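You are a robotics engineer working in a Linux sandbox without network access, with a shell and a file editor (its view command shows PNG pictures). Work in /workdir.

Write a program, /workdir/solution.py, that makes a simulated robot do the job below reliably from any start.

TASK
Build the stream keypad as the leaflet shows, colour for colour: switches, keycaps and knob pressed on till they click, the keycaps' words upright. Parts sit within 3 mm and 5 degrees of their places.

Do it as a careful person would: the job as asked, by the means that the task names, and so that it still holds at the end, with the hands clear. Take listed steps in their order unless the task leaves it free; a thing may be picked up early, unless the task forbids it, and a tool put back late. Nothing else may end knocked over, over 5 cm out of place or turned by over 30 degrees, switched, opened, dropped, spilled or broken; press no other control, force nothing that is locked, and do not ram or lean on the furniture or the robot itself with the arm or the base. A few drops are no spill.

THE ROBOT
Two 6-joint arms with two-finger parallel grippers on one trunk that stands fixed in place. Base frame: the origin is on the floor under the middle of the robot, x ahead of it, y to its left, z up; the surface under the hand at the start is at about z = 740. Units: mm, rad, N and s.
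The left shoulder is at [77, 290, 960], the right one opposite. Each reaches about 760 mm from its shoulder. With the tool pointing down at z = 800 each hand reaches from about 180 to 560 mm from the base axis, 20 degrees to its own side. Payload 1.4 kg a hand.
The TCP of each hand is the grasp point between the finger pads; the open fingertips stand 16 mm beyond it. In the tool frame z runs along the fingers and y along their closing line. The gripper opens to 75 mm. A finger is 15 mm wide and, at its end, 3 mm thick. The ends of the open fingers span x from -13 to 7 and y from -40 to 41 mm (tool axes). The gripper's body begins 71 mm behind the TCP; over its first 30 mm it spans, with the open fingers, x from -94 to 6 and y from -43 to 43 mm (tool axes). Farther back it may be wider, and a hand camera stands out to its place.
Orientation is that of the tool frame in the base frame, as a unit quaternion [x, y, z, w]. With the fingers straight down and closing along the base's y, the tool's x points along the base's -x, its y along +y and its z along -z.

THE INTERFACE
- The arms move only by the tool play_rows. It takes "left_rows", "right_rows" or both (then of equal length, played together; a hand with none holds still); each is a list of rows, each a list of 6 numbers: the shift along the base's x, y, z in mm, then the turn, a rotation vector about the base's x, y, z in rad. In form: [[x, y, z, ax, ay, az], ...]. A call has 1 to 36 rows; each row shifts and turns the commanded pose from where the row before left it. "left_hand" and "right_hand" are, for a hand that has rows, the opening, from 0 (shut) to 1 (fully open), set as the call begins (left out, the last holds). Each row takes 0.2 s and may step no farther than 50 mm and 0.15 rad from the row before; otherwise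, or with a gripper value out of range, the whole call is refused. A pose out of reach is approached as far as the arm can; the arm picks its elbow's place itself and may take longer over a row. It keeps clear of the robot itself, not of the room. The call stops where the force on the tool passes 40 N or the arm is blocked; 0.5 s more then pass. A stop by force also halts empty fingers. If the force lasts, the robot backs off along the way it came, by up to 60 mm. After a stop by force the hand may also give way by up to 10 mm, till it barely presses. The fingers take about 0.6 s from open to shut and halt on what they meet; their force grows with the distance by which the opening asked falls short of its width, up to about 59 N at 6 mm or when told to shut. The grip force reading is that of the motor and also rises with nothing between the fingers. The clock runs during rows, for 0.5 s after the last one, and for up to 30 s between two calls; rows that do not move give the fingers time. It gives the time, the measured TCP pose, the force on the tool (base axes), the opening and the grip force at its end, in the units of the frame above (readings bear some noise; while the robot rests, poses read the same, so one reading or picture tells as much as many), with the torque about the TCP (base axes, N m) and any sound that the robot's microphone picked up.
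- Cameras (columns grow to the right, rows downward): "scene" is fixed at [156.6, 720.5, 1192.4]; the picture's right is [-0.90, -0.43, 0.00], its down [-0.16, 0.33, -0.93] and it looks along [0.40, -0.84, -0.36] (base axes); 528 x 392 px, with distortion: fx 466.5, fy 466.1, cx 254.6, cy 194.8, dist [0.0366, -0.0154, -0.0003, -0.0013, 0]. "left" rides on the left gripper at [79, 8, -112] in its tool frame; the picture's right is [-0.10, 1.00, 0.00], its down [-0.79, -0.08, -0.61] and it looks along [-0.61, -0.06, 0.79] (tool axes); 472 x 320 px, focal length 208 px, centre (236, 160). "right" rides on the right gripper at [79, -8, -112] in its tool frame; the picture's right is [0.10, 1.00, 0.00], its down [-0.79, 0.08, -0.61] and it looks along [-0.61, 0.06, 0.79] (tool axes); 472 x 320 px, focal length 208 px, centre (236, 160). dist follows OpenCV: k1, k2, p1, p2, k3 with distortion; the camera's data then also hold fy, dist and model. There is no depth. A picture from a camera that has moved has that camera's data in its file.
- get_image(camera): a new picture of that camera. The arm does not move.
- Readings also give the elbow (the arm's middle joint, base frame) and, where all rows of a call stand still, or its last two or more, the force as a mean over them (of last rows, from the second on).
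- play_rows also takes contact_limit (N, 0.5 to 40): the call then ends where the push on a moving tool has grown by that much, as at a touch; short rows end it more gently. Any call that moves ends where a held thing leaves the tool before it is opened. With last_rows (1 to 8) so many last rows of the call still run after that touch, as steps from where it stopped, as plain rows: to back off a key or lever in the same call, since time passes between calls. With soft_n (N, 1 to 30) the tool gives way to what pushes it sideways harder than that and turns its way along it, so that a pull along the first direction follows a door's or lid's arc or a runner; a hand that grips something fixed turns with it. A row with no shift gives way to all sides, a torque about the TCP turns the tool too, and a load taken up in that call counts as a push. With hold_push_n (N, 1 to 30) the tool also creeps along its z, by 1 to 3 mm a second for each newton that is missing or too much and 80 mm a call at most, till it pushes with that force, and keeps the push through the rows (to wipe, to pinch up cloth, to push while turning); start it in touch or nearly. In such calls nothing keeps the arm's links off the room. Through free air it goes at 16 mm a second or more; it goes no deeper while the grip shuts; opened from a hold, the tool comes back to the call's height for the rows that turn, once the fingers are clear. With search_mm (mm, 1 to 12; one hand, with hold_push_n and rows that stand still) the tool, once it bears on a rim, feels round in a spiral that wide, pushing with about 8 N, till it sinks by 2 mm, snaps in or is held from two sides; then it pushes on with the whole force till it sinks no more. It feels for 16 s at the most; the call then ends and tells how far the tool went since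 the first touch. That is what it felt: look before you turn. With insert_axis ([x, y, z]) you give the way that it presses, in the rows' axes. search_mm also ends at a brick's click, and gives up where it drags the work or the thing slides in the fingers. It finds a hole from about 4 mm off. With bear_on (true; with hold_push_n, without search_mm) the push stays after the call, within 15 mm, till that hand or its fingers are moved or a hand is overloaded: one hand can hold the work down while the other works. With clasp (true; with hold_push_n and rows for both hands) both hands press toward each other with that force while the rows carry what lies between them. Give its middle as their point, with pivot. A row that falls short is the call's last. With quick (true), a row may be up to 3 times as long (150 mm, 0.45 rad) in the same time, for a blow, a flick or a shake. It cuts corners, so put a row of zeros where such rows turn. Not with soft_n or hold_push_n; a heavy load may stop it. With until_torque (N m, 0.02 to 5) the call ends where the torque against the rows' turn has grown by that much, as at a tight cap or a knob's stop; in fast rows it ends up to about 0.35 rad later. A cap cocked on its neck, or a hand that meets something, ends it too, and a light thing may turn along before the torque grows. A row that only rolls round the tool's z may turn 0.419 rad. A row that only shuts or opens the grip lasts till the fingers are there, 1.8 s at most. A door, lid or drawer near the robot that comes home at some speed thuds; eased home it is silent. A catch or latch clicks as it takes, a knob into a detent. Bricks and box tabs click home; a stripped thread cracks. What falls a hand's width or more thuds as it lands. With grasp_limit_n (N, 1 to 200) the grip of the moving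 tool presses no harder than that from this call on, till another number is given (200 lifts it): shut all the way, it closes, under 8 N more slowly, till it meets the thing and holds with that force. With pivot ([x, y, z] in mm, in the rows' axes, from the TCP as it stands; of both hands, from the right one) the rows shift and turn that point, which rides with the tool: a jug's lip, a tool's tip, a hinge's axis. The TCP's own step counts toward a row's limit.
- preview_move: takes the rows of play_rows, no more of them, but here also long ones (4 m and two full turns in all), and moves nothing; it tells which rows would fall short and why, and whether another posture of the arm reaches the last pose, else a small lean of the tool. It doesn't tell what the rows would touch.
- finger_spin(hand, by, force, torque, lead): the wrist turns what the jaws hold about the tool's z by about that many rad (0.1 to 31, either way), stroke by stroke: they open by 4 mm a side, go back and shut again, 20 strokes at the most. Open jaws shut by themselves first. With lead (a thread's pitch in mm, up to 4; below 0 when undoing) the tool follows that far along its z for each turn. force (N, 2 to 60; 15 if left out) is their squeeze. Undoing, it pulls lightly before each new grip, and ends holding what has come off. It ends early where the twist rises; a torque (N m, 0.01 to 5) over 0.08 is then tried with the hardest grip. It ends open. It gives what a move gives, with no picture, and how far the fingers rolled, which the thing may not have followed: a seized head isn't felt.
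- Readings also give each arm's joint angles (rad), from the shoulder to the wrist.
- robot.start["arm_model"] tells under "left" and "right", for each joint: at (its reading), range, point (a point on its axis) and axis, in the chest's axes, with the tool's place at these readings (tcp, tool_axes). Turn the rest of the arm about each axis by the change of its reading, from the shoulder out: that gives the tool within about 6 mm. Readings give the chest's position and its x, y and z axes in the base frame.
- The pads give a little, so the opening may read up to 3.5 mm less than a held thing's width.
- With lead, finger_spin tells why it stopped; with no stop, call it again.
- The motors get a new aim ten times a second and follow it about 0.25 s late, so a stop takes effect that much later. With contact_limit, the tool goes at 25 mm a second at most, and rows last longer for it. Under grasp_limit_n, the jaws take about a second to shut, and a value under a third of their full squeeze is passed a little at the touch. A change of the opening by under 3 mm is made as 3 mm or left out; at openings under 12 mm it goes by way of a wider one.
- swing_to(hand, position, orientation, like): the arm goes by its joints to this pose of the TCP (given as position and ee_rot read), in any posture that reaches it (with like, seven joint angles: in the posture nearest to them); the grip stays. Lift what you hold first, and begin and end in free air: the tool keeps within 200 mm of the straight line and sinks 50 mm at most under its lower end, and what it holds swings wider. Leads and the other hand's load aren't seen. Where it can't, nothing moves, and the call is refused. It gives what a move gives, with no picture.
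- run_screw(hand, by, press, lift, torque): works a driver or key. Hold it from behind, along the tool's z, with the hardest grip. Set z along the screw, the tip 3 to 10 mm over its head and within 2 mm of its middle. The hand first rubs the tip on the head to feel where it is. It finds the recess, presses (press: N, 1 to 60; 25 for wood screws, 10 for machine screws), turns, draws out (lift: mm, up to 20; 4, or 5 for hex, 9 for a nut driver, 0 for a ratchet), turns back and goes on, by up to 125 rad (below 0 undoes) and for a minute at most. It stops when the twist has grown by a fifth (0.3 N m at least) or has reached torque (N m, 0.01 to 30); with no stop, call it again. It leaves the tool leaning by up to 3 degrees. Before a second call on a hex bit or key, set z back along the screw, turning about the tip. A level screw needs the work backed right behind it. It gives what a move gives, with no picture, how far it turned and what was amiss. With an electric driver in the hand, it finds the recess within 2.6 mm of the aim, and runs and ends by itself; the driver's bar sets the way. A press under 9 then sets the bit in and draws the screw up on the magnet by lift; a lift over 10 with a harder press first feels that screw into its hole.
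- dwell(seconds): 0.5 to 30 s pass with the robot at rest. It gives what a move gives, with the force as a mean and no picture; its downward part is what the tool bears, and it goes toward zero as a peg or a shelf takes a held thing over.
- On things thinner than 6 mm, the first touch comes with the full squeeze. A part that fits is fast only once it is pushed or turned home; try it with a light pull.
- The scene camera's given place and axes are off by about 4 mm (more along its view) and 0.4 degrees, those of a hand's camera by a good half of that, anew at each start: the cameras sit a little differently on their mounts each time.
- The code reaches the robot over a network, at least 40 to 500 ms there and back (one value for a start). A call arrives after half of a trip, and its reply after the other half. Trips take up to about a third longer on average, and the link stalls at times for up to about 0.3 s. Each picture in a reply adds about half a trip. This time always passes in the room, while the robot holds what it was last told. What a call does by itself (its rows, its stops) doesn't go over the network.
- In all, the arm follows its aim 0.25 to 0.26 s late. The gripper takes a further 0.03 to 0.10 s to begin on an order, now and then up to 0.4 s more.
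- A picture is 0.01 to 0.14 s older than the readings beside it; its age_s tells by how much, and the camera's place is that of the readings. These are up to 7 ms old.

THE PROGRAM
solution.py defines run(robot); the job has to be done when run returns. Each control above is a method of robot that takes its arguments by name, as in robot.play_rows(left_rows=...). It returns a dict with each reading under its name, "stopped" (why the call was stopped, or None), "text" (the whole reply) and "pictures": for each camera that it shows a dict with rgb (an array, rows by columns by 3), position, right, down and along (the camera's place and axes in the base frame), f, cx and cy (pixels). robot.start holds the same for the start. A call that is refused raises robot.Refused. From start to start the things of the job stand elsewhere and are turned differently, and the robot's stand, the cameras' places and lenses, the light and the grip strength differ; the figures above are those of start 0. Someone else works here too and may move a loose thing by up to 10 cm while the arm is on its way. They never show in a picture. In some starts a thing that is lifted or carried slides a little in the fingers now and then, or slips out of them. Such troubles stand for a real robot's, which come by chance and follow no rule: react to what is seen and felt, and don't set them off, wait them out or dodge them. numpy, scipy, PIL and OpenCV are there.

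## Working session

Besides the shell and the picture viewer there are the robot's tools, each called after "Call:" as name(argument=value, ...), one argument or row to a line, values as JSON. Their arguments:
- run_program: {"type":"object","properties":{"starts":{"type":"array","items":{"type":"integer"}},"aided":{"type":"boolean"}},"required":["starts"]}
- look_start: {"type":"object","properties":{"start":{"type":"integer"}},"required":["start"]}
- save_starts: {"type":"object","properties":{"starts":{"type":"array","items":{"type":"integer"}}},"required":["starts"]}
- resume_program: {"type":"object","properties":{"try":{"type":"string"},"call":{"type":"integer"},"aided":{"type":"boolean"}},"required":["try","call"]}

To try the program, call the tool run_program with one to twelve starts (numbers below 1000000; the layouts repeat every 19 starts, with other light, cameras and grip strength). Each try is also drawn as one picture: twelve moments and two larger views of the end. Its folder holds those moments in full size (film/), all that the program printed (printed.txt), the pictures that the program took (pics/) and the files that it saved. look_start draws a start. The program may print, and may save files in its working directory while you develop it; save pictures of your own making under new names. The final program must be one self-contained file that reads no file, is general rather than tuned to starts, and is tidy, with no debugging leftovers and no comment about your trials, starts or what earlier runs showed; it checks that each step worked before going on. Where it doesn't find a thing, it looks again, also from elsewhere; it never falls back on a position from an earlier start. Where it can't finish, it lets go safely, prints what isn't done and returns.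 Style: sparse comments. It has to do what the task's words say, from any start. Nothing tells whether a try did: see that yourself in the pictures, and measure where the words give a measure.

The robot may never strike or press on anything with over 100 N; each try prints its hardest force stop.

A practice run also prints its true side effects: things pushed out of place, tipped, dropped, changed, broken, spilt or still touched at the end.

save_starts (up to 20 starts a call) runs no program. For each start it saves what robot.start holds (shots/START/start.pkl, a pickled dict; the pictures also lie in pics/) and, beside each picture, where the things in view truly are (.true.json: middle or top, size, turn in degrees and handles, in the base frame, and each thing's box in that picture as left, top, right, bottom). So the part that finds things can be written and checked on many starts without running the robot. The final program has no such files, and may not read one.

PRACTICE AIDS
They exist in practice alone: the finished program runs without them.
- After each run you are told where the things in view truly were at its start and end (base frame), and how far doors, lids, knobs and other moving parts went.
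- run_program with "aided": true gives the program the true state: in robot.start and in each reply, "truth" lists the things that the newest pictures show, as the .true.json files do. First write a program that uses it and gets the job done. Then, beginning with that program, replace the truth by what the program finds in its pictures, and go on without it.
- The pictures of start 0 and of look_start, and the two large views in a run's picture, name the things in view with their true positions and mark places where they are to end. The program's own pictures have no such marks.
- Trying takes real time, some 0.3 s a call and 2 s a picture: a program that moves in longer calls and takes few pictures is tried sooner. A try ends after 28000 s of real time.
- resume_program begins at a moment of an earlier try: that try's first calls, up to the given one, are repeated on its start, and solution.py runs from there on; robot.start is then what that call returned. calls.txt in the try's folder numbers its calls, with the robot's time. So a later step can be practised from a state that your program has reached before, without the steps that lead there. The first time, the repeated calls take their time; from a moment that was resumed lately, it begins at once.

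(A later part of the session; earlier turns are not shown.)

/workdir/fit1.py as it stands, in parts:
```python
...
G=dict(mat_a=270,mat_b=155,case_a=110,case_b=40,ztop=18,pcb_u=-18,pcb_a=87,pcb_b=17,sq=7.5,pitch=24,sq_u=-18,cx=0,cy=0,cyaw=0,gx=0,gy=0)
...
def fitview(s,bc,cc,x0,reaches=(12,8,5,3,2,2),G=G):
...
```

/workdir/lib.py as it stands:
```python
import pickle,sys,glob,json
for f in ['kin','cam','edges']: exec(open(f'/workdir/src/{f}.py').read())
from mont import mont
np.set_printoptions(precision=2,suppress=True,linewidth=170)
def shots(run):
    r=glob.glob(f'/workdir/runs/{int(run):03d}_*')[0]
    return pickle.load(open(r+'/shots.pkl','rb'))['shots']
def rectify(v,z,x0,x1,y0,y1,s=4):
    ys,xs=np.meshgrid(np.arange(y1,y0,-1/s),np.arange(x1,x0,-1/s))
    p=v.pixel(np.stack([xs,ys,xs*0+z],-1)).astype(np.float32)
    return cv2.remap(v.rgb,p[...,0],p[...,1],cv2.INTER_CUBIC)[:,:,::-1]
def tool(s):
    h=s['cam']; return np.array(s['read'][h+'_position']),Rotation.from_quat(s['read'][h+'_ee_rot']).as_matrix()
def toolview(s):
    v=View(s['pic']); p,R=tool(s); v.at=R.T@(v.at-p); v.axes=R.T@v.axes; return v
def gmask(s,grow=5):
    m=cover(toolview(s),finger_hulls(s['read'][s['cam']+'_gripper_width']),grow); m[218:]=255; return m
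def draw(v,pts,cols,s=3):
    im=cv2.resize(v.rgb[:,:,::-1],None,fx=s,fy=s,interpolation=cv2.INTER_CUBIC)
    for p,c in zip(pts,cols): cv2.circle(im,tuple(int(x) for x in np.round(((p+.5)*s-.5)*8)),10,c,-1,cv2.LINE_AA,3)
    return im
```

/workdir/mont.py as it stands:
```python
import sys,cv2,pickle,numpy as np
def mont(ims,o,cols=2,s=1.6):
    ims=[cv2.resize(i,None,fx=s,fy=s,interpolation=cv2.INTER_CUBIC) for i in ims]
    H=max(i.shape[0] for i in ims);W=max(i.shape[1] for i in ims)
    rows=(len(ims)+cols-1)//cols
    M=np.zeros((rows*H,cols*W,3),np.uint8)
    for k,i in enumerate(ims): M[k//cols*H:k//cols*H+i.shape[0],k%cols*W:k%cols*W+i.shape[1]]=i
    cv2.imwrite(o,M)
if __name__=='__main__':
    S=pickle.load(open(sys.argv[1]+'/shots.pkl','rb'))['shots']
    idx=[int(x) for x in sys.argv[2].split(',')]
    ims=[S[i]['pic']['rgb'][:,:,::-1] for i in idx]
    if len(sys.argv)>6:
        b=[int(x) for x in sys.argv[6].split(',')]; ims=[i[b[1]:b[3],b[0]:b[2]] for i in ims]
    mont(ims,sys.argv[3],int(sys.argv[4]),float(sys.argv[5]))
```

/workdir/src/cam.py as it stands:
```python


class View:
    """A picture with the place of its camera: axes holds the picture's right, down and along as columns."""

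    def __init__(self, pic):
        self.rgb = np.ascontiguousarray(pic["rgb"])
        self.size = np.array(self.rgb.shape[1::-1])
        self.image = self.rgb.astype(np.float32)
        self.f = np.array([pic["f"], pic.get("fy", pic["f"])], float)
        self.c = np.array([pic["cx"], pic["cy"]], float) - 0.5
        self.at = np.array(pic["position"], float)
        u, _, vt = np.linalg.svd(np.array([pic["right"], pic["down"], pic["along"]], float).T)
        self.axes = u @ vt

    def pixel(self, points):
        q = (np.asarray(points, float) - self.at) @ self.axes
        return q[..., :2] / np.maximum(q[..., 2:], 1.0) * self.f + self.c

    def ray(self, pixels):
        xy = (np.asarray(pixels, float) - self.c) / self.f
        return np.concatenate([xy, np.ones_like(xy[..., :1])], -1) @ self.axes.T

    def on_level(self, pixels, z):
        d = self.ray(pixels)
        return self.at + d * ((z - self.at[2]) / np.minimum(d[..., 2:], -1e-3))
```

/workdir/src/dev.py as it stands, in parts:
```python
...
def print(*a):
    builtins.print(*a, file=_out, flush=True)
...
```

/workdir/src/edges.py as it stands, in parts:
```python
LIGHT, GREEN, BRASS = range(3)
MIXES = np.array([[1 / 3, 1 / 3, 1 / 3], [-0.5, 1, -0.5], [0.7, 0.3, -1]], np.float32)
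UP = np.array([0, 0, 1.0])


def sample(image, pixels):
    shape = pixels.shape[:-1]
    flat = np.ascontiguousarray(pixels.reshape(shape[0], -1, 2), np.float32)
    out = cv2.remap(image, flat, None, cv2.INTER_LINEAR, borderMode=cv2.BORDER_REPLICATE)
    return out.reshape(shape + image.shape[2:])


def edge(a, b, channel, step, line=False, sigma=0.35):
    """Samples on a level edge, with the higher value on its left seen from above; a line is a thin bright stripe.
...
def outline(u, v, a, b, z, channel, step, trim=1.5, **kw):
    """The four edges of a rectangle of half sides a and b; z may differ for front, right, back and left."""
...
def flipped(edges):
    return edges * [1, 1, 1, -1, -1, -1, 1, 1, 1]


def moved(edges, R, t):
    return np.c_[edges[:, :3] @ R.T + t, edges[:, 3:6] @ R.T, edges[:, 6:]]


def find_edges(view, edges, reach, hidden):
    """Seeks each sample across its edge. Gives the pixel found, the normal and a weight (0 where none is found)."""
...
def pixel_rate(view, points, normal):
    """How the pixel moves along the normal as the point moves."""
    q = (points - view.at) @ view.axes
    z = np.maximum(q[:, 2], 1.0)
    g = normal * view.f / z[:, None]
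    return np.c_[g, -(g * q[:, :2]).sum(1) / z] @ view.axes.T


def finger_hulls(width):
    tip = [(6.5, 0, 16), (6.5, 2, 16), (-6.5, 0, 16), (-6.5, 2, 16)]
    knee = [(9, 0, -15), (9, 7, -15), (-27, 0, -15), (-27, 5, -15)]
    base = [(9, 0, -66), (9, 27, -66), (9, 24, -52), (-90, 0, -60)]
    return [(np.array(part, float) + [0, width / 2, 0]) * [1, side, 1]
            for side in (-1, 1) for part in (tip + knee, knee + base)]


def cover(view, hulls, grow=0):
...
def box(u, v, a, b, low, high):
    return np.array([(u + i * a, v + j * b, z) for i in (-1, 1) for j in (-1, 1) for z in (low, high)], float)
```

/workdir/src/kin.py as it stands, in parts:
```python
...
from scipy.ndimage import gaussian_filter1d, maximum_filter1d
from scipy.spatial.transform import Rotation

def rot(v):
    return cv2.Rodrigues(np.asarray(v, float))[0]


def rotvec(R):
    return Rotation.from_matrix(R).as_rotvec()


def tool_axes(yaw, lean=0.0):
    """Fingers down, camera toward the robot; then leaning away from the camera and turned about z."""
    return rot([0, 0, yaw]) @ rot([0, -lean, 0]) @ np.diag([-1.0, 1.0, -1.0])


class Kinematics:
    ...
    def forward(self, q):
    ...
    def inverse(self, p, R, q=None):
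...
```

```bash
cd /workdir; cat > kin1.py <<'E'
from fit1 import *
G.update(mat_a=268.2,mat_b=153,case_a=108.9,case_b=38.9,ztop=20.1,pcb_u=-17.5,pcb_a=86.55,pcb_b=16.4,sq=6.75,pitch=24,sq_u=-17.5,cx=.55,gy=.5)
F=pickle.load(open('F7.pkl','rb'))
st=pickle.load(open('shots/3/start.pkl','rb'))
log=pickle.load(open(glob.glob('runs/007*')[0]+'/shots.pkl','rb'))['log']
for h in ('right','left'):
    K=Kinematics(st['arm_model'][h],np.array(st['chest position']))
    D=[]
    for f0 in F:
        s=f0['s']
        if s['cam']!=h: continue
        f=fitview(s,(572,30),(577,30),f0['x'],(3,2),G)
        q=np.array(s['read'][h+'_joint angles'])[K.use]; p,R,J=K.forward(q)
        D.append((q,p,R,J,f,s))
    def design(q,p,R,J,f,mode):
        cols=[J,np.vstack([R,np.zeros((3,3))])]
        # gravity-like features: horizontal lever of the hand about each joint
        com=R@[-44,0,-130]+p
        lever=-(J[:3].T+np.cross(J[3:].T,com-p))[:,2]/300
        if mode>0: cols.append(J[:,1:]*lever[1:])
        if mode>1: cols.append(np.vstack([np.cross(R.T,p-f['at0']).T,R]))
        return np.hstack(cols)
    for mode in range(3):
        X=[design(*d[:5],mode) for d in D]; n=X[0].shape[1]
        sig=np.r_[[.05]*6,[2]*3,[.02]*5,[.005]*3][:n]
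        A=np.diag(1/sig**2); b=np.zeros(n); Ws=[]
        for x,d in zip(X,D):
            J=d[3]; C=np.linalg.inv(d[4]['H'])*4+J@np.diag(np.array([.002,.001,.001,.002,.002,.003])**2)@J.T
            W=np.linalg.inv(C); A+=x.T@W@x; b+=x.T@W@d[4]['x']
        th=np.linalg.solve(A,b)
        res=np.array([d[4]['x']-x@th for x,d in zip(X,D)])
        print(h,mode,'off',(th[:6]*1000).round(0),th[6:9],(th[9:]*1000).round(0),'rms',res[:,:3].std(0),np.degrees(res[:,3:].std(0)))
    for r,d in zip(res,D):
        t=d[5]['read']['time']; qs=[np.array(l[h+'_joint angles'])[K.use] for l in log if h+'_joint angles' in l and l['time']<t-1.5]
        print(d[5]['tag'][0],r[:3].round(1),np.degrees(r[3:]).round(1),(np.linalg.solve(d[3],r)*1000).round(0),np.sign(d[0]-qs[-1]).astype(int),'sd',np.sqrt(np.diag(np.linalg.inv(d[4]['H'])))[:3])
E
python3 kin1.py
```

```text
right 0 off [ -6.  -1.  17. -20. -25. -49.] [ 0.77 -0.05 -1.7 ] [] rms [0.54 1.43 0.97] [0.22 0.1  0.26]
right 1 off [ -6. -11.  -9. -19. -25. -49.] [ 0.75 -0.11 -0.55] [ 4. 28.  4. 39. -0.] rms [0.56 1.33 0.78] [0.17 0.13 0.25]
right 2 off [ -6. -11. -10. -19. -25. -49.] [ 0.79 -0.1  -0.6 ] [ 4. 29.  3. 35. -0.  0.  1.  0.] rms [0.57 1.34 0.78] [0.16 0.13 0.25]
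p [-0.5  1.3  0.1] [ 0.1  0.1 -0.2] [ 2.  2. -4.  3. -2.  6.] [-1  1 -1  1 -1 -1] sd [0.12 0.09 0.09]
d [-0.9  0.6  0. ] [ 0.   0.2 -0.1] [ 1.  1. -2.  4. -1.  2.] [-1  1 -1  1 -1 -1] sd [0.11 0.09 0.09]
p [ 0.8 -1.6  1.5] [0.1 0.  0.2] [-4. -3.  0.  0. -5. -6.] [ 1 -1  1 -1  1  1] sd [0.08 0.11 0.08]
p [ 0.8 -2.1  0.8] [ 0.1 -0.1 -0.4] [-4. -2.  0. -0.  1.  3.] [-1 -1  1 -1 -1 -1] sd [0.13 0.15 0.12]
d [ 0.  -0.3  0.7] [0.2 0.  0.1] [-2. -2.  1. -0. -4. -1.] [ 1 -1  1 -1 -1 -1] sd [0.14 0.15 0.12]
p [-0.6  1.9  0.6] [ 0.2 -0.   0.4] [ 2. -3.  4. -4. -5. -4.] [ 1  1 -1  1  1  1] sd [0.09 0.15 0.09]
p [-0.3  1.6 -0.3] [ 0.   0.1 -0.3] [ 3.  3. -3.  0.  1.  9.] [-1 -1  1  1 -1 -1] sd [0.14 0.13 0.17]
d [-0.5  0.5  0.1] [-0.   0.  -0.1] [ 2. -1.  1.  0.  1.  3.] [-1 -1  1  1 -1 -1] sd [0.15 0.13 0.18]
p [-0.7 -0.1 -0.9] [-0.2 -0.1  0.4] [ 1. -4. 12. -7.  1. -7.] [ 1  1 -1 -1  1  1] sd [0.11 0.12 0.12]
p [ 0.6 -1.6 -1.3] [-0.3 -0.1 -0.2] [-1.  1.  2. -1.  6. -0.] [-1 -1  1 -1 -1 -1] sd [0.09 0.09 0.09]
d [ 0.7 -0.8 -0.4] [-0.3 -0.2 -0.1] [-0.  1. -0. -0.  5. -2.] [ 1 -1  1 -1 -1 -1] sd [0.1  0.09 0.09]
p [-0.8  1.3 -1. ] [0.1 0.1 0.4] [ 2.  1.  3. -3. -3. -4.] [-1 -1 -1  1  1  1] sd [0.09 0.1  0.09]
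p [-0.2  1.   0.2] [-0.  0. -0.] [ 2.  0. -2.  1.  1.  2.] [-1 -1  1 -1 -1 -1] sd [0.13 0.13 0.16]
d [-0.   0.6  0.5] [-0.  -0.2  0.1] [ 2. -2.  1. -2.  1.  0.] [-1 -1  1 -1 -1 -1] sd [0.14 0.14 0.16]
p [ 0.6  1.  -0.1] [0.3 0.2 0.2] [-0.  6. -9.  5. -7. -4.] [-1  1 -1  1  1  1] sd [0.09 0.08 0.11]
p [ 0.7 -2.4  0.9] [ 0.1 -0.2 -0.3] [ -4. -10.  16.  -9.   1.   1.] [ 1  1 -1  1 -1 -1] sd [0.13 0.11 0.12]
d [ 0.  -1.6 -0.4] [-0.  -0.  -0.1] [-2. -6. 13. -7.  0. -1.] [ 1  1 -1  1 -1 -1] sd [0.11 0.1  0.09]
p [ 0.  -0.8 -1.5] [-0.2 -0.2 -0. ] [  1.  -6.  18. -12.   6.  -1.] [ 1  1 -1  1 -1 -1] sd [0.08 0.08 0.08]
left 0 off [-15.  14.  -2.   1. -20.   0.] [-3.28  1.18 -4.63] [] rms [1.05 1.12 0.89] [0.18 0.3  0.3 ]
left 1 off [-15.  21. -34.   3. -20.   0.] [-3.46  1.11 -4.38] [ -5.  36. -16.  -9.   0.] rms [0.84 1.18 0.69] [0.18 0.3  0.31]
left 2 off [-15.  20. -39.   4. -13.  -0.] [-3.49  0.66 -3.56] [-5. 40.  0.  6.  0.  8. -2. -1.] rms [0.72 1.17 0.71] [0.16 0.18 0.3 ]
p [ 0.9  2.3 -0. ] [ 0.2 -0.3  0.4] [-3. -5.  9. -7.  6.  2.] [ 1  1 -1 -1 -1 -1] sd [0.09 0.1  0.11]
d [-0.7  1.6 -0.6] [ 0.4  0.  -0. ] [-0. -2.  5.  0.  6. -2.] [ 1  1  1  1 -1 -1] sd [0.09 0.1  0.12]
p [ 0.9 -1.3  1.6] [-0.2 -0.3 -0.2] [ 1. -1. -5.  0. -3. -1.] [-1  1 -1  1  1  1] sd [0.13 0.12 0.14]
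p [ 0.1  1.8 -0.4] [-0.   0.1  0.2] [-4. -1.  3. -1. -0.  0.] [ 1 -1  1 -1 -1 -1] sd [0.12 0.1  0.12]
d [-0.5  0.1 -0. ] [-0.1 -0.  -0.1] [-0. -3.  4. -2. -2. -2.] [ 0 -1  1 -1 -1 -1] sd [0.13 0.11 0.12]
p [-0.6  0.8  0.1] [ 0.2  0.2 -0.2] [-1.  1. -2.  6.  1. -3.] [1 1 1 1 1 1] sd [0.07 0.1  0.09]
p [ 1.3 -0.8  0.2] [-0.2 -0.2  0.1] [ -0.  10. -20.   6.  -0.   2.] [ 1  1 -1  1  1 -1] sd [0.08 0.1  0.1 ]
d [-0.5  0.  -1.4] [ 0.2  0.2 -0. ] [  1.   9. -13.   9.   1.  -0.] [ 1  1  1  1  1 -1] sd [0.07 0.09 0.09]
p [ 0.3 -0.6 -0.4] [-0.1 -0.   0.4] [ 1.  1. -1. -2.  0.  8.] [-1 -1  1 -1 -1 -1] sd [0.12 0.08 0.14]
p [-0.9 -1.1 -0.4] [ 0.1 -0.1 -0.7] [  3.  -3.   8.  -8.  -2. -10.] [ 1 -1  1 -1  1  1] sd [0.13 0.18 0.13]
d [-0.7 -0.6 -0.7] [ 0.1 -0.  -0.1] [ 2. -1.  5. -4.  2. -0.] [ 0  1 -1  1  1  1] sd [0.12 0.16 0.12]
p [ 1.2 -1.5  1. ] [-0.1 -0.1  0.2] [ 2.  2. -7.  2. -1.  6.] [-1  1  1  1 -1 -1] sd [0.11 0.09 0.13]
p [-0.6 -1.   0.7] [-0.1 -0.1 -0.6] [ 1. -3.  2. -1. -6. -9.] [ 1  1 -1 -1  1  1] sd [0.1 0.1 0.1]
d [-0.3 -0.1 -0. ] [-0.   0.1 -0.2] [-0. -0.  0.  1. -3. -2.] [ 1  1 -1 -1  1  1] sd [0.1  0.1  0.09]
p [ 0.4 -0.5 -0.3] [0.  0.  0.3] [ 1.  2. -2. -1.  2.  6.] [-1 -1  1  1 -1 -1] sd [0.13 0.11 0.2 ]
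p [0.9 0.4 0.5] [-0.1 -0.  -0. ] [-2.  2. -6.  3. -2. -2.] [ 1  1 -1  1  1  1] sd [0.15 0.1  0.19]
d [-0.1 -0.5  0.4] [-0.   0.2  0. ] [ 1.  4. -9.  8. -1.  2.] [ 1  1 -1  1  1  1] sd [0.15 0.1  0.19]
p [-0.4  2.1 -1. ] [0.3 0.5 0.4] [-3.  4. -4.  8.  3.  3.] [ 1 -1  1 -1 -1 -1] sd [0.1 0.1 0.1]
```

```bash
cd /workdir; cat > src/arm.py <<'E'


class Belief:
    """One Gaussian over the arms' errors and the places of the flat things."""

    def __init__(self):
        self.slot, self.mean, self.cov = {}, np.zeros(0), np.zeros((0, 0))

    def reset(self, name, mean, sigma):
        if name not in self.slot:
            n, k = len(self.mean), len(sigma)
            self.slot[name] = slice(n, n + k)
            self.mean, self.cov = np.pad(self.mean, (0, k)), np.pad(self.cov, (0, k))
        self.fade(name, 0, sigma)
        self.mean[self.slot[name]] = mean

    def fade(self, name, keep, sigma):
        s, scale = self.slot[name], np.ones(len(self.mean))
        scale[s] = keep
        self.mean *= scale
        self.cov *= np.outer(scale, scale)
        self.cov[s, s] += np.diag(np.square(sigma))

    def __getitem__(self, name):
        return self.mean[self.slot[name]]


class Arm:
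    ERRORS = np.r_[0.02, 0.02, 0.03, 0.04, 0.04, 0.07, [1.5] * 3, 0.01, 0.02, 0.01, 0.02]
    PLAY = np.array([0.003, 0.003, 0.004, 0.004, 0.005, 0.006])
    WIGGLE = np.array([0.016, 0.044, 0.03, -0.018, 0.012, 0.02])

    def __init__(self, name, robot, belief):
        self.name, self.robot, self.belief = name, robot, belief
        self.side = 1 if name == "left" else -1
        start = robot.start
        self.kin = Kinematics(start["arm_model"][name], np.array(start["chest position"]))
        belief.reset(name, 0, self.ERRORS)
        belief.reset(name + " play", 0, self.PLAY)
        self.q = self.kin.at.copy()
        self.take(start)
        self.aim = self.q.copy()
        self.friction = np.array([0.007, 0.022, 0.014, 0.009, 0.005, 0.01])
        self.centre = np.zeros(6)
        view = View(start["pictures"][name])
        p, R, _ = self.kin.forward(self.q)
        self.mount_at, self.mount_axes = R.T @ (view.at - p), R.T @ view.axes

    def take(self, reply):
        """Keeps the readings; the tool's position refines the coarser joint angles."""
        q = np.array(reply[self.name + "_joint angles"])[self.kin.use]
        p, _, J = self.kin.forward(q)
        J = J[:3]
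        miss = np.array(reply[self.name + "_position"]) - p
        q = q + J.T @ np.linalg.solve(J @ J.T + np.eye(3) * (0.06 / 0.0004) ** 2, miss)
        keep = np.exp(-np.abs(q - self.q).sum() / 0.6)
        self.belief.fade(self.name + " play", keep, self.PLAY * np.sqrt(1 - keep ** 2))
        self.q = q
        self.width = reply[self.name + "_gripper_width"]
        self.force = np.array(reply[self.name + "_force"])

    def model(self, q):
        """The true pose at these readings, its Jacobian, and its rate with the arm's errors."""
        e = self.belief[self.name]
        p, R, J = self.kin.forward(q)
        lever = -(J[:3].T + np.cross(J[3:].T, R @ [-44, 0, -130]))[1:5, 2] / 300
        p, R, J = self.kin.forward(q + e[:6] + np.r_[0, e[9:] * lever, 0] + self.belief[self.name + " play"])
        return p + R @ e[6:9], R, J, np.c_[J, np.r_[R, np.zeros((3, 3))], J[:, 1:5] * lever]

    def pose(self):
        return self.model(self.q)[:2]

    def joints(self, p, R, near=None):
        """The readings at which the tool truly has this pose, or None out of reach."""
        q = self.q if near is None else near
        for _ in range(3):
            p1, R1, _ = self.kin.forward(q)
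            p2, R2 = self.model(q)[:2]
            q, miss = self.kin.inverse(p + p1 - p2, R1 @ R2.T @ R, q)
        return q if miss < 0.5 else None

    def rows(self, aims):
        out = []
        p0, R0, _ = self.kin.forward(self.aim)
        for q in aims:
            p, R, _ = self.kin.forward(q)
            row = np.r_[p - p0, rotvec(R @ R0.T)]
            n = int(max(np.linalg.norm(row[:3]) / 49, np.linalg.norm(row[3:]) / 0.145)) + 1
            out += [(row / n).tolist()] * n
            p0, R0 = p, R
        return out

    def play(self, aims, opening=None, **options):
        rows = self.rows(aims)
        if opening is not None:
            options[self.name + "_hand"] = float(np.clip(opening / 75, 0, 1))
        self.heard = ""
        for i in range(0, len(rows), 36):
            reply = self.robot.play_rows(**{self.name + "_rows": rows[i:i + 36]}, **options)
            self.take(reply)
            self.reply = reply
            if reply["stopped"]:
                self.aim = self.q.copy()
                return False
        self.aim = np.array(aims[-1])
        return True

    def line(self, p, R, step=35):
        p0, R0 = self.pose()
        w = rotvec(R @ R0.T)
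        n = int(max(np.linalg.norm(p - p0) / step, np.linalg.norm(w) / (step * 0.0036))) + 1
        path = [self.q]
        for t in np.arange(1, n + 1) / n:
            q = self.joints(p0 + t * (p - p0), rot(t * w) @ R0, path[-1])
            if q is None:
                raise RuntimeError("out of reach %s" % (p0 + t * (p - p0)))
            path.append(q)
        return np.array(path)

    def go(self, p, R, step=35, settle=False, **options):
        """A straight move, with each joint's aim leading by its friction."""
        path = self.line(np.array(p, float), R, step)
        lead = np.clip(np.diff(path, axis=0) / 0.002, -1, 1) * self.friction
        aims = list(path[1:] + lead + self.centre)
        if settle:
            aims += [path[-1] + self.centre + self.WIGGLE * (1 - i / 16) * np.cos(np.pi / 2 * i) for i in range(17)]
        done = self.play(aims, **options)
        if settle and done:
            self.centre += 0.5 * (path[-1] - self.q)
        return done

    def grip(self, opening, **options):
        return self.play([self.aim] * 4, opening, **options)

    def look(self):
        reply = self.robot.get_image(camera=self.name)
        self.take(reply)
        self.belief.fade(self.name + " play", 1, self.PLAY / 2)
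        view = View(reply["pictures"][self.name])
        view.arm, view.q, view.width = self, self.q, self.width
        self.place_camera(view)
        view.gripper = cover(view, [h @ view.R.T + view.p for h in finger_hulls(self.width)], 4)
        view.gripper[218:] = 255
        return view

    def place_camera(self, view):
        view.p, view.R, J, rate = self.model(view.q)
        view.at, view.axes = view.p + view.R @ self.mount_at, view.R @ self.mount_axes
        return np.c_[rate, J]
E
cat > src/flat.py <<'E'


TABLE, MAT, CASE_TOP = 740.0, 749.0, 769.1
ROW, PITCH, SHAFT = -17.5, 24.0, 88.0
SOCKETS = ROW + PITCH * (np.arange(6) - 2.5)

BOARD_EDGES = np.vstack(
    [flipped(outline(0, -0.5, 268.2, 153, MAT, LIGHT, 10, trim=5, sigma=0.6))]
    + [edge((u, -148, MAT), (u, 148, MAT), LIGHT, 12, line=True) for u in range(-250, 251, 50)]
    + [edge((-262, v, MAT), (262, v, MAT), LIGHT, 12, line=True) for v in range(-100, 101, 50)])
CASE_EDGES = np.vstack(
    [outline(0, 0, 108.9, 38.9, CASE_TOP, LIGHT, 6, trim=5, sigma=0.8),
     outline(ROW, 0, 86.55, 16.4, CASE_TOP, GREEN, 4)]
    + [outline(u, 0, 6.75, 6.75, CASE_TOP, LIGHT, 4, line=True) for u in SOCKETS])


def frame(place):
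    return rot([0, 0, place[2]]), np.array([place[0], place[1], 0.0])


def placed(points, place):
    R, t = frame(place)
    return np.asarray(points, float) @ R.T + t


def register(belief, view, things, reaches):
    """Corrects the belief by the edges in one picture. things(view) lists name, edges and mask for each thing.
    Gives, for each, how many samples were in view and how many of them fit."""
    arm, prior, info = view.arm, belief.mean.copy(), np.linalg.inv(belief.cov)
    own = slice(belief.slot[arm.name].start, belief.slot[arm.name + " play"].stop)
    for reach in reaches:
        arm.place_camera(view)
        found = []
        for name, edges, hidden in things(view):
            edges = edges[(edges[:, 7] == 0) | (reach < 4.5)]
            found.append((name, edges, *find_edges(view, moved(edges, *frame(belief[name])), reach, hidden)))
        loose = max(1.0, reach / 2.5)
        for _ in range(4):
            rate = arm.place_camera(view)
            A, b, tally = info.copy(), info @ (belief.mean - prior), {}
            for name, edges, pixels, normal, weight, seen in found:
                points = placed(edges[:, :3], belief[name])
                miss = ((view.pixel(points) - pixels) * normal).sum(1)
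                g = pixel_rate(view, points, normal)
                J = np.zeros((len(g), len(prior)))
                J[:, own] = -np.c_[g, np.cross(points - view.p, g)] @ rate
                J[:, belief.slot[name]] = np.c_[g[:, :2], np.cross(points - frame(belief[name])[1], g)[:, 2]]
                w = 0.25 * weight / loose ** 2 / (1 + (miss / (0.7 * loose)) ** 2) ** 2
                A += J.T @ (J * w[:, None])
                b += J.T @ (w * miss)
                tally[name] = (int(seen.sum()), int(((np.abs(miss) < 0.8) & (weight > 0)).sum()))
            belief.mean = belief.mean - np.linalg.solve(A, b)
    arm.place_camera(view)
    view.found = found
    return tally, np.linalg.inv(A)
E
cat > fing.py <<'E'
from lib import *
# finger silhouettes in the tool frame over all the starts: tip position under the given mount
out=[]
for st in range(19):
    d=pickle.load(open(f'shots/{st}/start.pkl','rb'))
    for h in('left','right'):
        v=toolview(dict(cam=h,pic=d['pictures'][h],read=d)); out.append(np.r_[v.at,v.axes.T.ravel()])
out=np.array(out); 
for k in(0,1): print(out[k::2].mean(0).round(4).tolist(),out[k::2].std(0).round(4).tolist())
S=shots(7); ims=[]
for k in (0,2,22,24):
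    v=toolview(S[k]); w=S[k]['read'][S[k]['cam']+'_gripper_width']
    for sg in(-1,1):
        c=v.pixel([0,sg*w/2,5]).astype(int)
        P=np.array([(6.5,0,16),(6.5,2,16),(-6.5,0,16),(9,7,-15),(-27,0,-15)])*[1,sg,1]+[0,sg*w/2,0]
        im=draw(v,v.pixel(P),[(0,0,255)]*5,8); ims.append(im[(c[1]-24)*8:(c[1]+26)*8,(c[0]-24)*8:(c[0]+24)*8])
mont(ims,'v/a.png',4,1)
E
python3 fing.py
```

```text
[79.7478, 7.9078, -112.6792, -0.0971, 0.9953, -0.0004, -0.7872, -0.077, -0.6118, -0.609, -0.0591, 0.791] [0.5713, 0.6069, 0.2254, 0.0013, 0.0001, 0.0014, 0.0006, 0.0011, 0.0008, 0.0007, 0.0015, 0.0006]
[79.4145, -7.8826, -113.7016, 0.0978, 0.9952, -0.0001, -0.787, 0.0773, -0.6121, -0.6091, 0.0599, 0.7908] [0.3864, 0.4254, 0.273, 0.0015, 0.0001, 0.0012, 0.0005, 0.0014, 0.0006, 0.0006, 0.0013, 0.0005]
```

View /workdir/v/a.png

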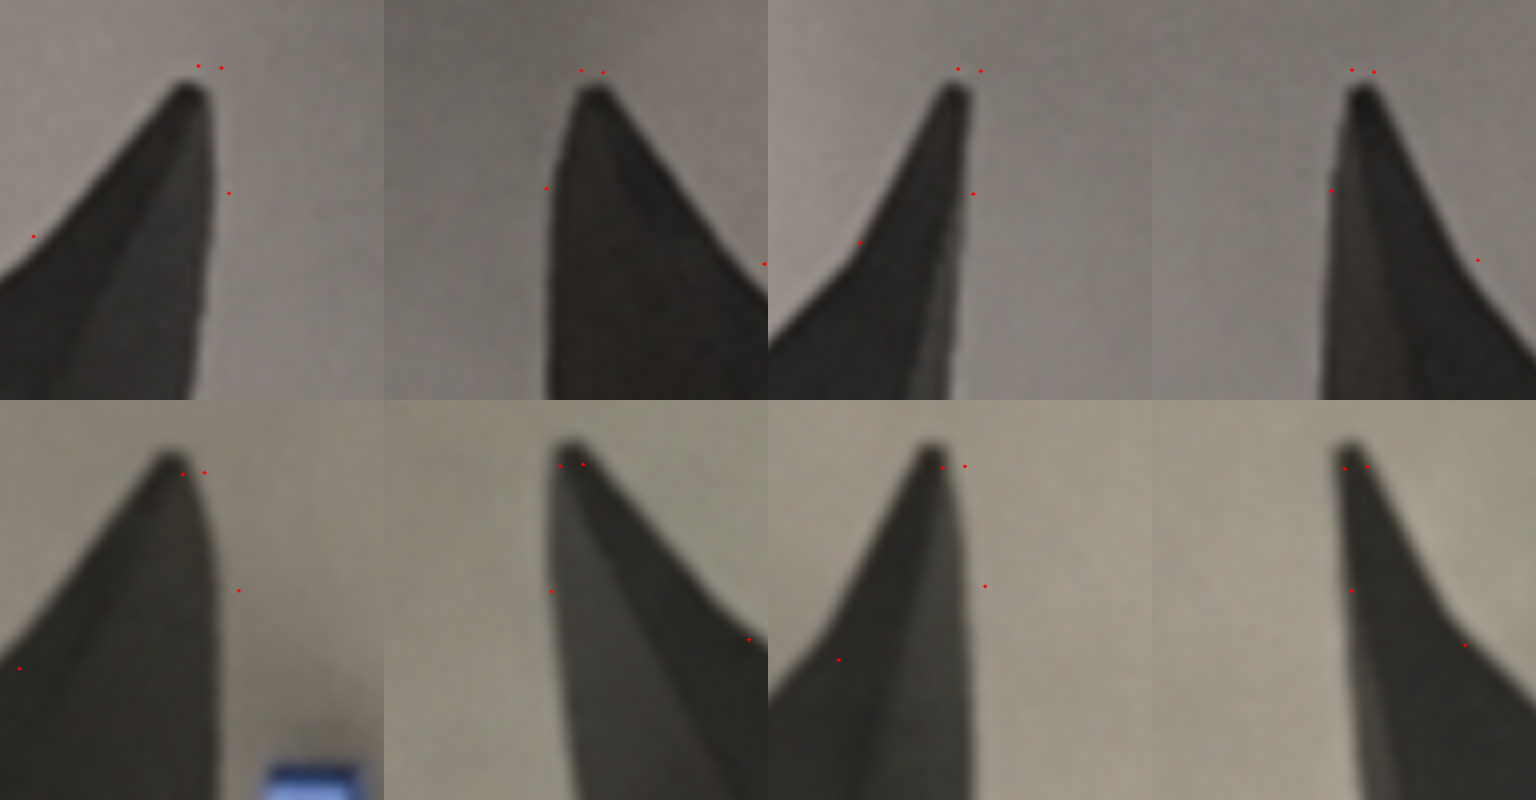

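```bash
cd /workdir; cat > fing2.py <<'E'
from lib import *
from scipy.optimize import least_squares
NOM={'left':(np.array([79.75,7.9,-112.7]),np.array([-0.0974,0.9953,0,-0.7871,-0.077,-0.612,-0.609,-0.0595,0.791])),'right':(np.array([79.4,-7.9,-113.7]),np.array([0.0974,0.9953,0,-0.7871,0.077,-0.612,-0.609,0.0595,0.791]))}
def fe(w,g):
    xf,zt,t0,xk,tk,xb,yb,xc,yc,y0=g
    out=[]
    for s in(-1,1):
        def L(a,b,n,t0=.1,t1=.9):
            a=(np.array(a)+[0,w/2,0])*[1,s,1]; b=(np.array(b)+[0,w/2,0])*[1,s,1]
            t=np.linspace(t0,t1,n)[:,None]; d=(b-a)/np.linalg.norm(b-a)*-s
            return np.c_[a+t*(b-a),np.tile(np.r_[d,0,0,.3],(n,1))]
        out+=[L((xk,tk,-15),(xf,t0,zt),8),L((xf,t0,zt),(xf,y0,zt),1,.5,.5)]
        if w>40: out+=[L((xf,y0,zt),(xb,y0,zt),4,.25,.85),L((xb,yb,zt),(xc,yc,-15),6,.2,.9)]
    return np.vstack(out)
data=[]
def add(key,h,pic,w):
    v=View(pic); v.at=NOM[h][0].copy(); u,_,vt=np.linalg.svd(NOM[h][1].reshape(3,3).T); v.axes=u@vt; data.append((key+h,v,w,v.at.copy()))
for st in range(19):
    d=pickle.load(open(f'shots/{st}/start.pkl','rb'))
    for h in('left','right'): add(str(st),h,d['pictures'][h],d[h+'_gripper_width'])
for run,st in((7,3),(5,4),(3,0)):
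    for s in shots(run):
        if s['cam']!='scene' and s['read'][s['cam']+'_gripper_width']>10: add(str(st),s['cam'],s['pic'],s['read'][s['cam']+'_gripper_width'])
keys=sorted({d[0] for d in data}); M={k:np.zeros(3) for k in keys}
g=np.array([6.5,16,2,9,7,-6.5,0,-27,0,0.]); g0=g.copy()
none=np.zeros((320,472),np.uint8)
def fitm(k,reaches):
    D=[d for d in data if d[0]==k]
    for reach in reaches:
        ms=[]
        for _,v,w,a in D: v.at=a+M[k]; E=fe(w,g); ms.append((v,a,E,find_edges(v,E,reach,none)))
        def res(m):
            o=[m/2.]
            for v,a,E,(px,n,wt,_) in ms: v.at=a+m; o.append(((v.pixel(E[:,:3])-px)*n).sum(1)*np.sqrt(wt))
            return np.concatenate(o)
        M[k]=least_squares(res,M[k],loss='cauchy',f_scale=reach/2).x
for k in keys: fitm(k,(7,4,2))
for it in range(5):
    ms=[]
    for k,v,w,a in data: v.at=a+M[k]; ms.append(find_edges(v,fe(w,g),2,none))
    n=len(g)+3*len(keys); A=np.zeros((n,n)); b=np.zeros(n)
    A[np.arange(n),np.arange(n)]=np.r_[[.1]*len(g),[1/1.5**2]*(3*len(keys))]; b=np.diag(A)*np.r_[g-g0,np.concatenate([M[k] for k in keys])]
    rs=[]
    for (k,v,w,a),(px,nn,wt,_) in zip(data,ms):
        v.at=a+M[k]; E=fe(w,g); r=((v.pixel(E[:,:3])-px)*nn).sum(1); gg=pixel_rate(v,E[:,:3],nn); J=np.zeros((len(r),n))
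        for i in range(len(g)): J[:,i]=((fe(w,g+np.eye(len(g))[i]*1e-4)[:,:3]-E[:,:3])*gg).sum(1)/1e-4
        i=len(g)+3*keys.index(k); J[:,i:i+3]=-gg
        W=wt/(1+(r/.4)**2)**2; A+=J.T@(J*W[:,None]); b+=J.T@(W*r); rs+=list(np.abs(r[wt>0]))
    d=-np.linalg.solve(A,b); g=g+d[:len(g)]
    for i,k in enumerate(keys): M[k]=M[k]+d[len(g)+3*i:][:3]
print(g,np.median(rs))
for h in('left','right'):
    m=np.array([M[k] for k in keys if h in k]); print(h,m.mean(0),m.std(0))
print({k:M[k] for k in('3left','3right','4right','0right')})
E
python3 fing2.py
```

```text
[  5.88  14.13   2.72   6.51   7.45  -6.1   -0.1  -30.96   0.8    0.09] 0.09577812235148019
left [ 0.41  0.15 -1.02] [2.01 1.25 2.05]
right [-0.33  0.28  1.  ] [2.46 1.89 2.56]
{'3left': array([-2.5 ,  0.63, -0.8 ]), '3right': array([0.04, 0.6 , 0.5 ]), '4right': array([-2.39,  2.61,  1.38]), '0right': array([1.03, 1.35, 1.06])}
```

```bash
cd /workdir; python3 - <<'E'
s=open('src/arm.py').read()
s=s.replace('''    def place_camera(self, view):''','''    def fit_mount(self, views):
        """Finds where the camera sits from the outline of the open fingers."""
        given, blank = self.mount_at.copy(), np.zeros_like(views[0].gripper)
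        for reach in (7, 5, 3, 2):
            found = []
            for view in views:
                view.at, view.axes = self.mount_at, self.mount_axes
                edges = finger_edges(view.width)
                found.append((view, edges[:, :3], *find_edges(view, edges, reach, blank)[:3]))

            def misses(at):
                out = [(at - given) / 2.5]
                for view, points, pixels, normal, weight in found:
                    view.at = at
                    out.append(((view.pixel(points) - pixels) * normal).sum(1) * np.sqrt(weight))
                return np.concatenate(out)

            self.mount_at = least_squares(misses, self.mount_at, loss="cauchy", f_scale=reach / 2).x

    def place_camera(self, view):''')
open('src/arm.py','w').write(s)
s=open('src/edges.py').read()
s=s.replace('''def finger_hulls(width):
    tip = [(6.5, 0, 16), (6.5, 2, 16), (-6.5, 0, 16), (-6.5, 2, 16)]
    knee = [(9, 0, -15), (9, 7, -15), (-27, 0, -15), (-27, 5, -15)]
''','''def finger_edges(width):
    corners = np.array([(6.5, 7.45, -15), (5.9, 2.7, TIP), (5.9, 0, TIP), (-6.1, 0, TIP), (-31, 0.8, -15)])
    out = []
    for side in (-1, 1):
        c = (corners + [0, width / 2, 0]) * [1, side, 1]
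        for i, step in enumerate((3.5, 2, 2.9, 6)):
            out.append(edge(*c[i:i + 2][::-side], LIGHT, step))
    return np.vstack(out)


def finger_hulls(width):
    tip = [(5.9, 0, TIP), (5.9, 2.7, TIP), (-6.1, 0, TIP), (-6.1, 2.7, TIP)]
    knee = [(6.5, 0, -15), (6.5, 7.5, -15), (-31, 0, -15), (-31, 5, -15)]
''').replace("UP = np.array([0, 0, 1.0])","UP = np.array([0, 0, 1.0])\nTIP = 14.1")
open('src/edges.py','w').write(s)
s=open('src/kin.py').read()
s=s.replace("from scipy.spatial","from scipy.optimize import least_squares\nfrom scipy.spatial")
open('src/kin.py','w').write(s)
s=open('src/flat.py').read()
s=s.replace('''def register(''','''def plate_edges(eye, low, holes):
    """The plate's outline and holes, each edge at the height at which it shows from eye."""
    top = low + PLATE[2]

    def facing(u, a, b):
        return np.array([eye[1] < -b, eye[0] > u + a, eye[1] > b, eye[0] < u - a])

    def facing_in(u, a):
        return np.array([eye[1] > -a, eye[0] < u + a, eye[1] < a, eye[0] > u - a])

    out = [outline(0, 0, *PLATE[:2], np.where(facing(0, *PLATE[:2]), low, top), BRASS, 4, trim=4)]
    for u in SOCKETS[holes] - ROW:
        rim = flipped(outline(u, 0, HOLE, HOLE, top, BRASS, 3, trim=2.5))
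        out.append(rim[np.repeat(~facing_in(u, HOLE), len(rim) // 4)])
    return np.vstack(out)


def seek_rectangle(view, score, z, a, b, band, turns):
    """The best place for a level rectangle of half sides a and b that scores higher than its surround."""
    cell = 4.0 if a > 150 else 2.0
    x, y = np.meshgrid(np.arange(150, 900, cell), np.arange(-500, 600, cell))
    points = np.stack([x, y, np.full_like(x, z)], -1)
    pixels = view.pixel(points)
    known = (sample(view.gripper, pixels) == 0) & (pixels > 1).all(-1) & (pixels < view.size - 2).all(-1)
    level = sample(score.astype(np.float32), pixels) * known
    n = int((np.hypot(a, b) + band) / cell)
    dx, dy = np.meshgrid(*[np.arange(-n, n + 1) * cell] * 2)
    best = (-np.inf, None)
    for turn in turns:
        c, s = np.cos(turn), np.sin(turn)
        out = np.maximum(np.abs(c * dx + s * dy) - a, np.abs(c * dy - s * dx) - b)
        kernel = np.where(np.abs(out) < band, -np.sign(out), 0).astype(np.float32)
        reply = cv2.filter2D(level, -1, kernel / np.abs(kernel).sum(), borderType=cv2.BORDER_CONSTANT)
        k = np.unravel_index(reply.argmax(), reply.shape)
        if reply[k] > best[0]:
            best = (float(reply[k]), np.array([x[k], y[k], turn]))
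    return best


def register(''').replace("SOCKETS = ROW","PLATE, HOLE, RAILS = (86.0, 14.0, 5.0), 7.1, 757.0\nSOCKETS = ROW")
open('src/flat.py','w').write(s)
E
cat > src/bench.py <<'E'


class Bench:
    """The arms, and what is known of the board, the case and the plate."""

    def __init__(self, robot):
        self.robot, self.belief = robot, Belief()
        self.arms = [Arm(name, robot, self.belief) for name in ("left", "right")]
        self.plate_low, self.plate_on, self.plate_held = RAILS, False, False

    def things(self, view):
        b, out = self.belief, []
        hulls = {}
        if "case" in b.slot:
            hulls["case"] = placed(box(0, 0, 110, 40, MAT, CASE_TOP), b["case"])
        if "plate" in b.slot:
            hulls["plate"] = placed(box(0, 0, *PLATE[:2], self.plate_low, self.plate_low + 5), b["plate"])
        out.append(("board", BOARD_EDGES, view.gripper | cover(view, hulls.values(), 2)))
        if "case" in b.slot:
            out.append(("case", CASE_EDGES, view.gripper))
        if "plate" in b.slot:
            R, t = frame(b["plate"])
            hidden = view.gripper | cover(view, [hulls["case"]], 0)
            out.append(("plate", plate_edges((view.at - t) @ R, self.plate_low, np.arange(6)), hidden))
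        return out

    def fit(self, view, reaches=(5, 3, 2)):
        view.tally, self.belief.cov = register(self.belief, view, self.things, reaches)
        return view

    def best_fit(self, view, name, guesses, reaches):
        """Fits from each guess for one slot and keeps the one that explains most."""
        b, tried = self.belief, []
        start = b.mean.copy()
        for guess in guesses:
            b.mean = start.copy()
            b.mean[b.slot[name]] = guess
            tally, cov = register(b, view, self.things, reaches)
            tried.append((sum(t[1] for t in tally.values()), b.mean, cov, tally))
        _, b.mean, b.cov, view.tally = max(tried, key=lambda t: t[0])
        view.arm.place_camera(view)
        return view.tally

    def look(self, arm, reaches=(5, 3, 2)):
        return self.fit(arm.look(), reaches)

    def home(self, arm):
        arm.go([250, arm.side * 380, 940], tool_axes(0))

    def calibrate(self):
        b, views = self.belief, []
        for arm in self.arms:
            self.home(arm)
        for arm in self.arms:
            s, own = arm.side, []
            for x, y, z, yaw, lean in ((330, 230, 900, 0, -5), (440, 130, 940, -10, 22), (400, 60, 880, -25, 5),
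                                       (470, 230, 870, -40, 15)):
                arm.go([x, s * y, z], tool_axes(np.radians(s * yaw), np.radians(lean)), opening=75)
                own.append(arm.look())
            self.home(arm)
            arm.fit_mount(own)
            views += [own[1], own[0], own[2], own[3]]
        for i, view in enumerate(views):
            arm = view.arm
            arm.place_camera(view)
            b.reset(arm.name + " play", 0, arm.PLAY)
            if i == 0:
                light = view.image.mean(2)
                table = np.percentile(light[:130], 80)
                dark = np.clip((0.75 * table - light) / (0.15 * table), -1, 1)
                _, place = seek_rectangle(view, dark, MAT, 268, 153, 30, np.radians(np.arange(-110, -69, 2)))
                b.reset("board", place, [30, 30, 0.1])
            if i % 4 == 0:
                rolls = [b[arm.name] + np.eye(13)[5] * r for r in (0, -0.04, 0.04, -0.08, 0.08, -0.12, 0.12)]
                self.best_fit(view, arm.name, rolls, (14, 10, 7, 5, 3, 2))
            else:
                self.fit(view, (12, 8, 5, 3, 2))
        view = views[0]
        green = np.clip((view.image @ MIXES[GREEN] - 10) / 8, -1, 1)
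        _, (x, y, turn) = seek_rectangle(view, green, CASE_TOP, 86.5, 16.4, 14, np.radians(np.arange(0, 180, 3)))
        guesses = [(x - ROW * np.cos(t), y - ROW * np.sin(t), t) for t in (turn, turn - np.pi)]
        b.reset("case", guesses[0], [8, 8, 0.06])
        self.best_fit(view, "case", guesses, (6, 4, 3, 2))
        brass = np.clip((view.image @ MIXES[BRASS] - 55) / 15, -1, 1)
        _, place = seek_rectangle(view, brass, RAILS + 4, *PLATE[:2], 12, np.radians(np.arange(-180, 0, 3)))
        b.reset("plate", place, [8, 8, 0.06])
        for view in views:
            b.reset(view.arm.name + " play", 0, view.arm.PLAY)
            self.fit(view, (6, 4, 3, 2))
        for arm in self.arms:
            b.reset(arm.name + " play", 0, arm.PLAY)
        return views
E
cat > src/dev.py <<'E'

import pickle, time, builtins, copy, traceback
np.set_printoptions(precision=2, suppress=True, linewidth=170)
_out = open("out.txt", "w")
def dbg(*a):
    builtins.print(*a, file=_out, flush=True)
class Spy:
    def __init__(s, robot):
        s.r, s.start, s.Refused, s.log, s.truth, s.n = robot, robot.start, robot.Refused, [], None, 0
    def __getattr__(s, name):
        def call(**kw):
            res = getattr(s.r, name)(**kw); s.n += 1
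            if res.get("truth"): s.truth = res["truth"]
            s.log.append((name, kw, {k: v for k, v in res.items() if k != "truth"}))
            return res
        return call
def truth(tr, name):
    t = tr["things"] if isinstance(tr, dict) else tr
    return [x for x in t if x["name"] == name]
def extra(reply):
    return [l for l in reply["text"].split("\n") if not l.startswith(("left", "right", "chest", "time"))]
def run(robot):
    spy = Spy(robot)
    try:
        main(spy)
    finally:
        pickle.dump(dict(start=robot.start, log=spy.log), open("log.pkl", "wb"))
E
cat > e5.py <<'E'
def main(robot):
    B = Bench(robot); b = B.belief; L, Rt = B.arms; rad = np.radians
    views = B.calibrate()
    for v in views: dbg(v.tally)
    for k in b.slot: dbg(k, b[k] * (1000 if 'play' in k else 1))
    dbg(L.mount_at, Rt.mount_at, robot.n)
    A = Rt
    def rep(tag, p, R, look=True):
        p0 = A.pose()[0]
        if look: v = B.look(A)
        p1, R1 = A.pose()
        dbg(tag, "blind", p0 - p, "seen", p1 - p, np.degrees(rotvec(R1 @ R.T)), "F", A.force, v.tally if look else "")
    R = tool_axes(0, rad(15)); p = np.array([500, -120, 800.])
    A.go(p + [0, 0, 30], R); A.go(p, R, settle=True); rep("settle", p, R)
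    rng = np.random.default_rng(0)
    for i in range(6):
        p = p + rng.normal(0, 1.5, 3); A.go(p, R, settle=True); rep("settle", p, R)
    for i in range(3):
        A.go(p, R, settle=True); rep("up", p, R)
        A.go(p - [0, 0, 12], R, step=3); rep("down", p - [0, 0, 12], R)
    # press on the mat with shut fingers
    A.grip(0)
    p = np.array([500, -120, MAT + 25.]); A.go(p, R, settle=True); rep("over", p, R)
    q0 = A.q.copy()
    for dz in (5, 8, 10, 12, 14, 17, 20, 25, 30, 40, 50):
        q = A.joints(p - [0, 0, dz], R, q0)
        A.play([q + np.sign(q - q0) * A.friction * (np.abs(q - q0) > .002) + A.centre])
        rep("press %d" % dz, p, R, dz in (17, 50)); dbg("    dq", (A.aim - A.q) * 1000, extra(A.reply))
    A.go(p + [0, 0, 60], R)
    # pull the case by its shaft
    c = b["case"]; s = placed([SHAFT, 0, CASE_TOP + 4], c)
    R = tool_axes(rad(10), rad(35)); p = s - R[:, 2] * 10 + [0, 0, 2]
    A.go(p + [-20, 0, 40], R, opening=25); rep("above", p, R); A.go(p + [0, 0, 15], R, settle=True); rep("above", p, R)
    A.go(p, R, step=4); A.grip(0); rep("gripped", p, R); dbg(A.width, robot.n)
    for d in ([0, -20, 0], [-20, -40, 0], [-50, -60, 0], [-80, -80, 0]):
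        A.go(p + d, R, step=5); rep("drag", p + d, R, False)
    A.grip(25); A.go(A.pose()[0] + [0, 0, 60], R); B.home(A); robot.get_image(camera="scene")
E
cat > build.sh <<'E'
#!/bin/bash
cd /workdir; cat src/kin.py src/cam.py src/edges.py src/arm.py src/flat.py src/bench.py src/dev.py $1 > solution.py; python3 -m py_compile solution.py
E
chmod +x build.sh; ./build.sh e5.py
```

```text
(no output)
```

Call:
run_program(
  starts=[0],
  aided=true,
)

```text
start 0: the program crashed; ended at 7 s after 4 calls; force stops 0; side effects: none; picture: runs/008_start0/film.png
truly, at the start (base frame, mm): keypad case middle [627.0, -20.0, 766.0], turned -90.0 degrees; switch plate middle [717.0, -20.0, 759.0], turned -90.0 degrees; keypad switch middle [530.0, -266.0, 757.0], turned -91.0 degrees; stream keycap middle [416.0, 138.0, 745.0], turned 162.0 degrees; keypad switch middle [377.0, 92.0, 748.0], turned 156.0 degrees; stream keycap middle [450.0, -149.0, 745.0], turned -4.0 degrees; keypad switch middle [447.0, 61.0, 747.0], turned 177.0 degrees; stream keycap middle [383.0, -72.0, 745.0], turned 47.0 degrees; keypad switch middle [475.0, -227.0, 757.0], turned 63.0 degrees; stream keycap middle [419.0, -207.0, 745.0], turned -124.0 degrees; keypad switch middle [494.0, -17.0, 757.0], turned -85.0 degrees; stream keycap middle [457.0, 214.0, 752.0], turned 47.0 degrees; keypad switch middle [418.0, 1.0, 748.0], turned -61.0 degrees; stream keycap middle [536.0, 167.0, 754.0], turned -118.0 degrees; volume knob middle [367.0, -153.0, 748.0], turned -178.0 degrees; keypad work board middle [622.0, -20.0, 748.0], turned -90.0 degrees
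truly, at the end (base frame, mm): keypad case middle [627.0, -20.0, 766.0], turned -90.0 degrees; switch plate middle [717.0, -20.0, 759.0], turned -90.0 degrees; keypad switch middle [530.0, -266.0, 757.0], turned -91.0 degrees; stream keycap middle [416.0, 138.0, 745.0], turned 162.0 degrees; keypad switch middle [377.0, 92.0, 748.0], turned 156.0 degrees; stream keycap middle [450.0, -149.0, 745.0], turned -4.0 degrees; keypad switch middle [447.0, 61.0, 747.0], turned 177.0 degrees; stream keycap middle [383.0, -72.0, 745.0], turned 47.0 degrees; stream keycap middle [419.0, -207.0, 745.0], turned -124.0 degrees; keypad switch middle [494.0, -17.0, 757.0], turned -85.0 degrees; stream keycap middle [457.0, 214.0, 752.0], turned 47.0 degrees; keypad switch middle [418.0, 1.0, 748.0], turned -61.0 degrees; stream keycap middle [536.0, 167.0, 754.0], turned -118.0 degrees; volume knob middle [367.0, -153.0, 748.0], turned -178.0 degrees; teal t-shirt middle [652.0, 420.0, 751.0], its own corners (two of the hem, then the upper outer ends) [[495.0, 374.0, 749.0], [495.0, 466.0, 750.0], [597.0, 520.0, 750.0], [597.0, 319.0, 750.0]], the middle of its top edge [469.0, 420.0, 742.0], 28% lying open; keypad work board middle [622.0, -20.0, 748.0], turned -90.0 degrees
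Traceback (most recent call last):
  File "solution.py", line 576, in run
    main(spy)
    ~~~~^^^^^
  File "solution.py", line 581, in main
    views = B.calibrate()
  File "solution.py", line 518, in calibrate
    own.append(arm.look())
               ~~~~~~~~^^
  File "solution.py", line 333, in look
    self.take(reply)
    ~~~~~~~~~^^^^^^^
  File "solution.py", line 247, in take
    q = np.array(reply[self.name + "_joint angles"])[self.kin.use]
                 ~~~~~^^^^^^^^^^^^^^^^^^^^^^^^^^^^^
KeyError: 'left_joint angles'
```

```bash
cd /workdir; R=$(ls -d runs/* | tail -1); cat $R/out.txt
```

```text
(no output)
```

```bash
cd /workdir; python3 - <<'E'
s=open('src/arm.py').read()
s=s.replace('''        self.mount_at, self.mount_axes = R.T @ (view.at - p), R.T @ view.axes
''','''        self.mount_at, self.mount_axes = R.T @ (view.at - p), R.T @ view.axes
        self.given_at = self.mount_at.copy()
''')
s=s.replace('''        reply = self.robot.get_image(camera=self.name)
        self.take(reply)
        self.belief.fade(self.name + " play", 1, self.PLAY / 2)
        view = View(reply["pictures"][self.name])
''','''        view = View(self.robot.get_image(camera=self.name)["pictures"][self.name])
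        p, R, J = self.kin.forward(self.q)
        seen = view.axes @ self.mount_axes.T
        view.drift = np.r_[view.at - seen @ self.given_at - p, rotvec(seen @ R.T)]
        self.belief.fade(self.name + " play", 1, self.PLAY / 2)
''')
open('src/arm.py','w').write(s)
s=open('e5.py').read()
s=s.replace('v.tally if look else ""','(v.tally, v.drift*[1,1,1,1e3,1e3,1e3]) if look else ""')
open('e5.py','w').write(s)
E
./build.sh e5.py
```

```text
(no output)
```

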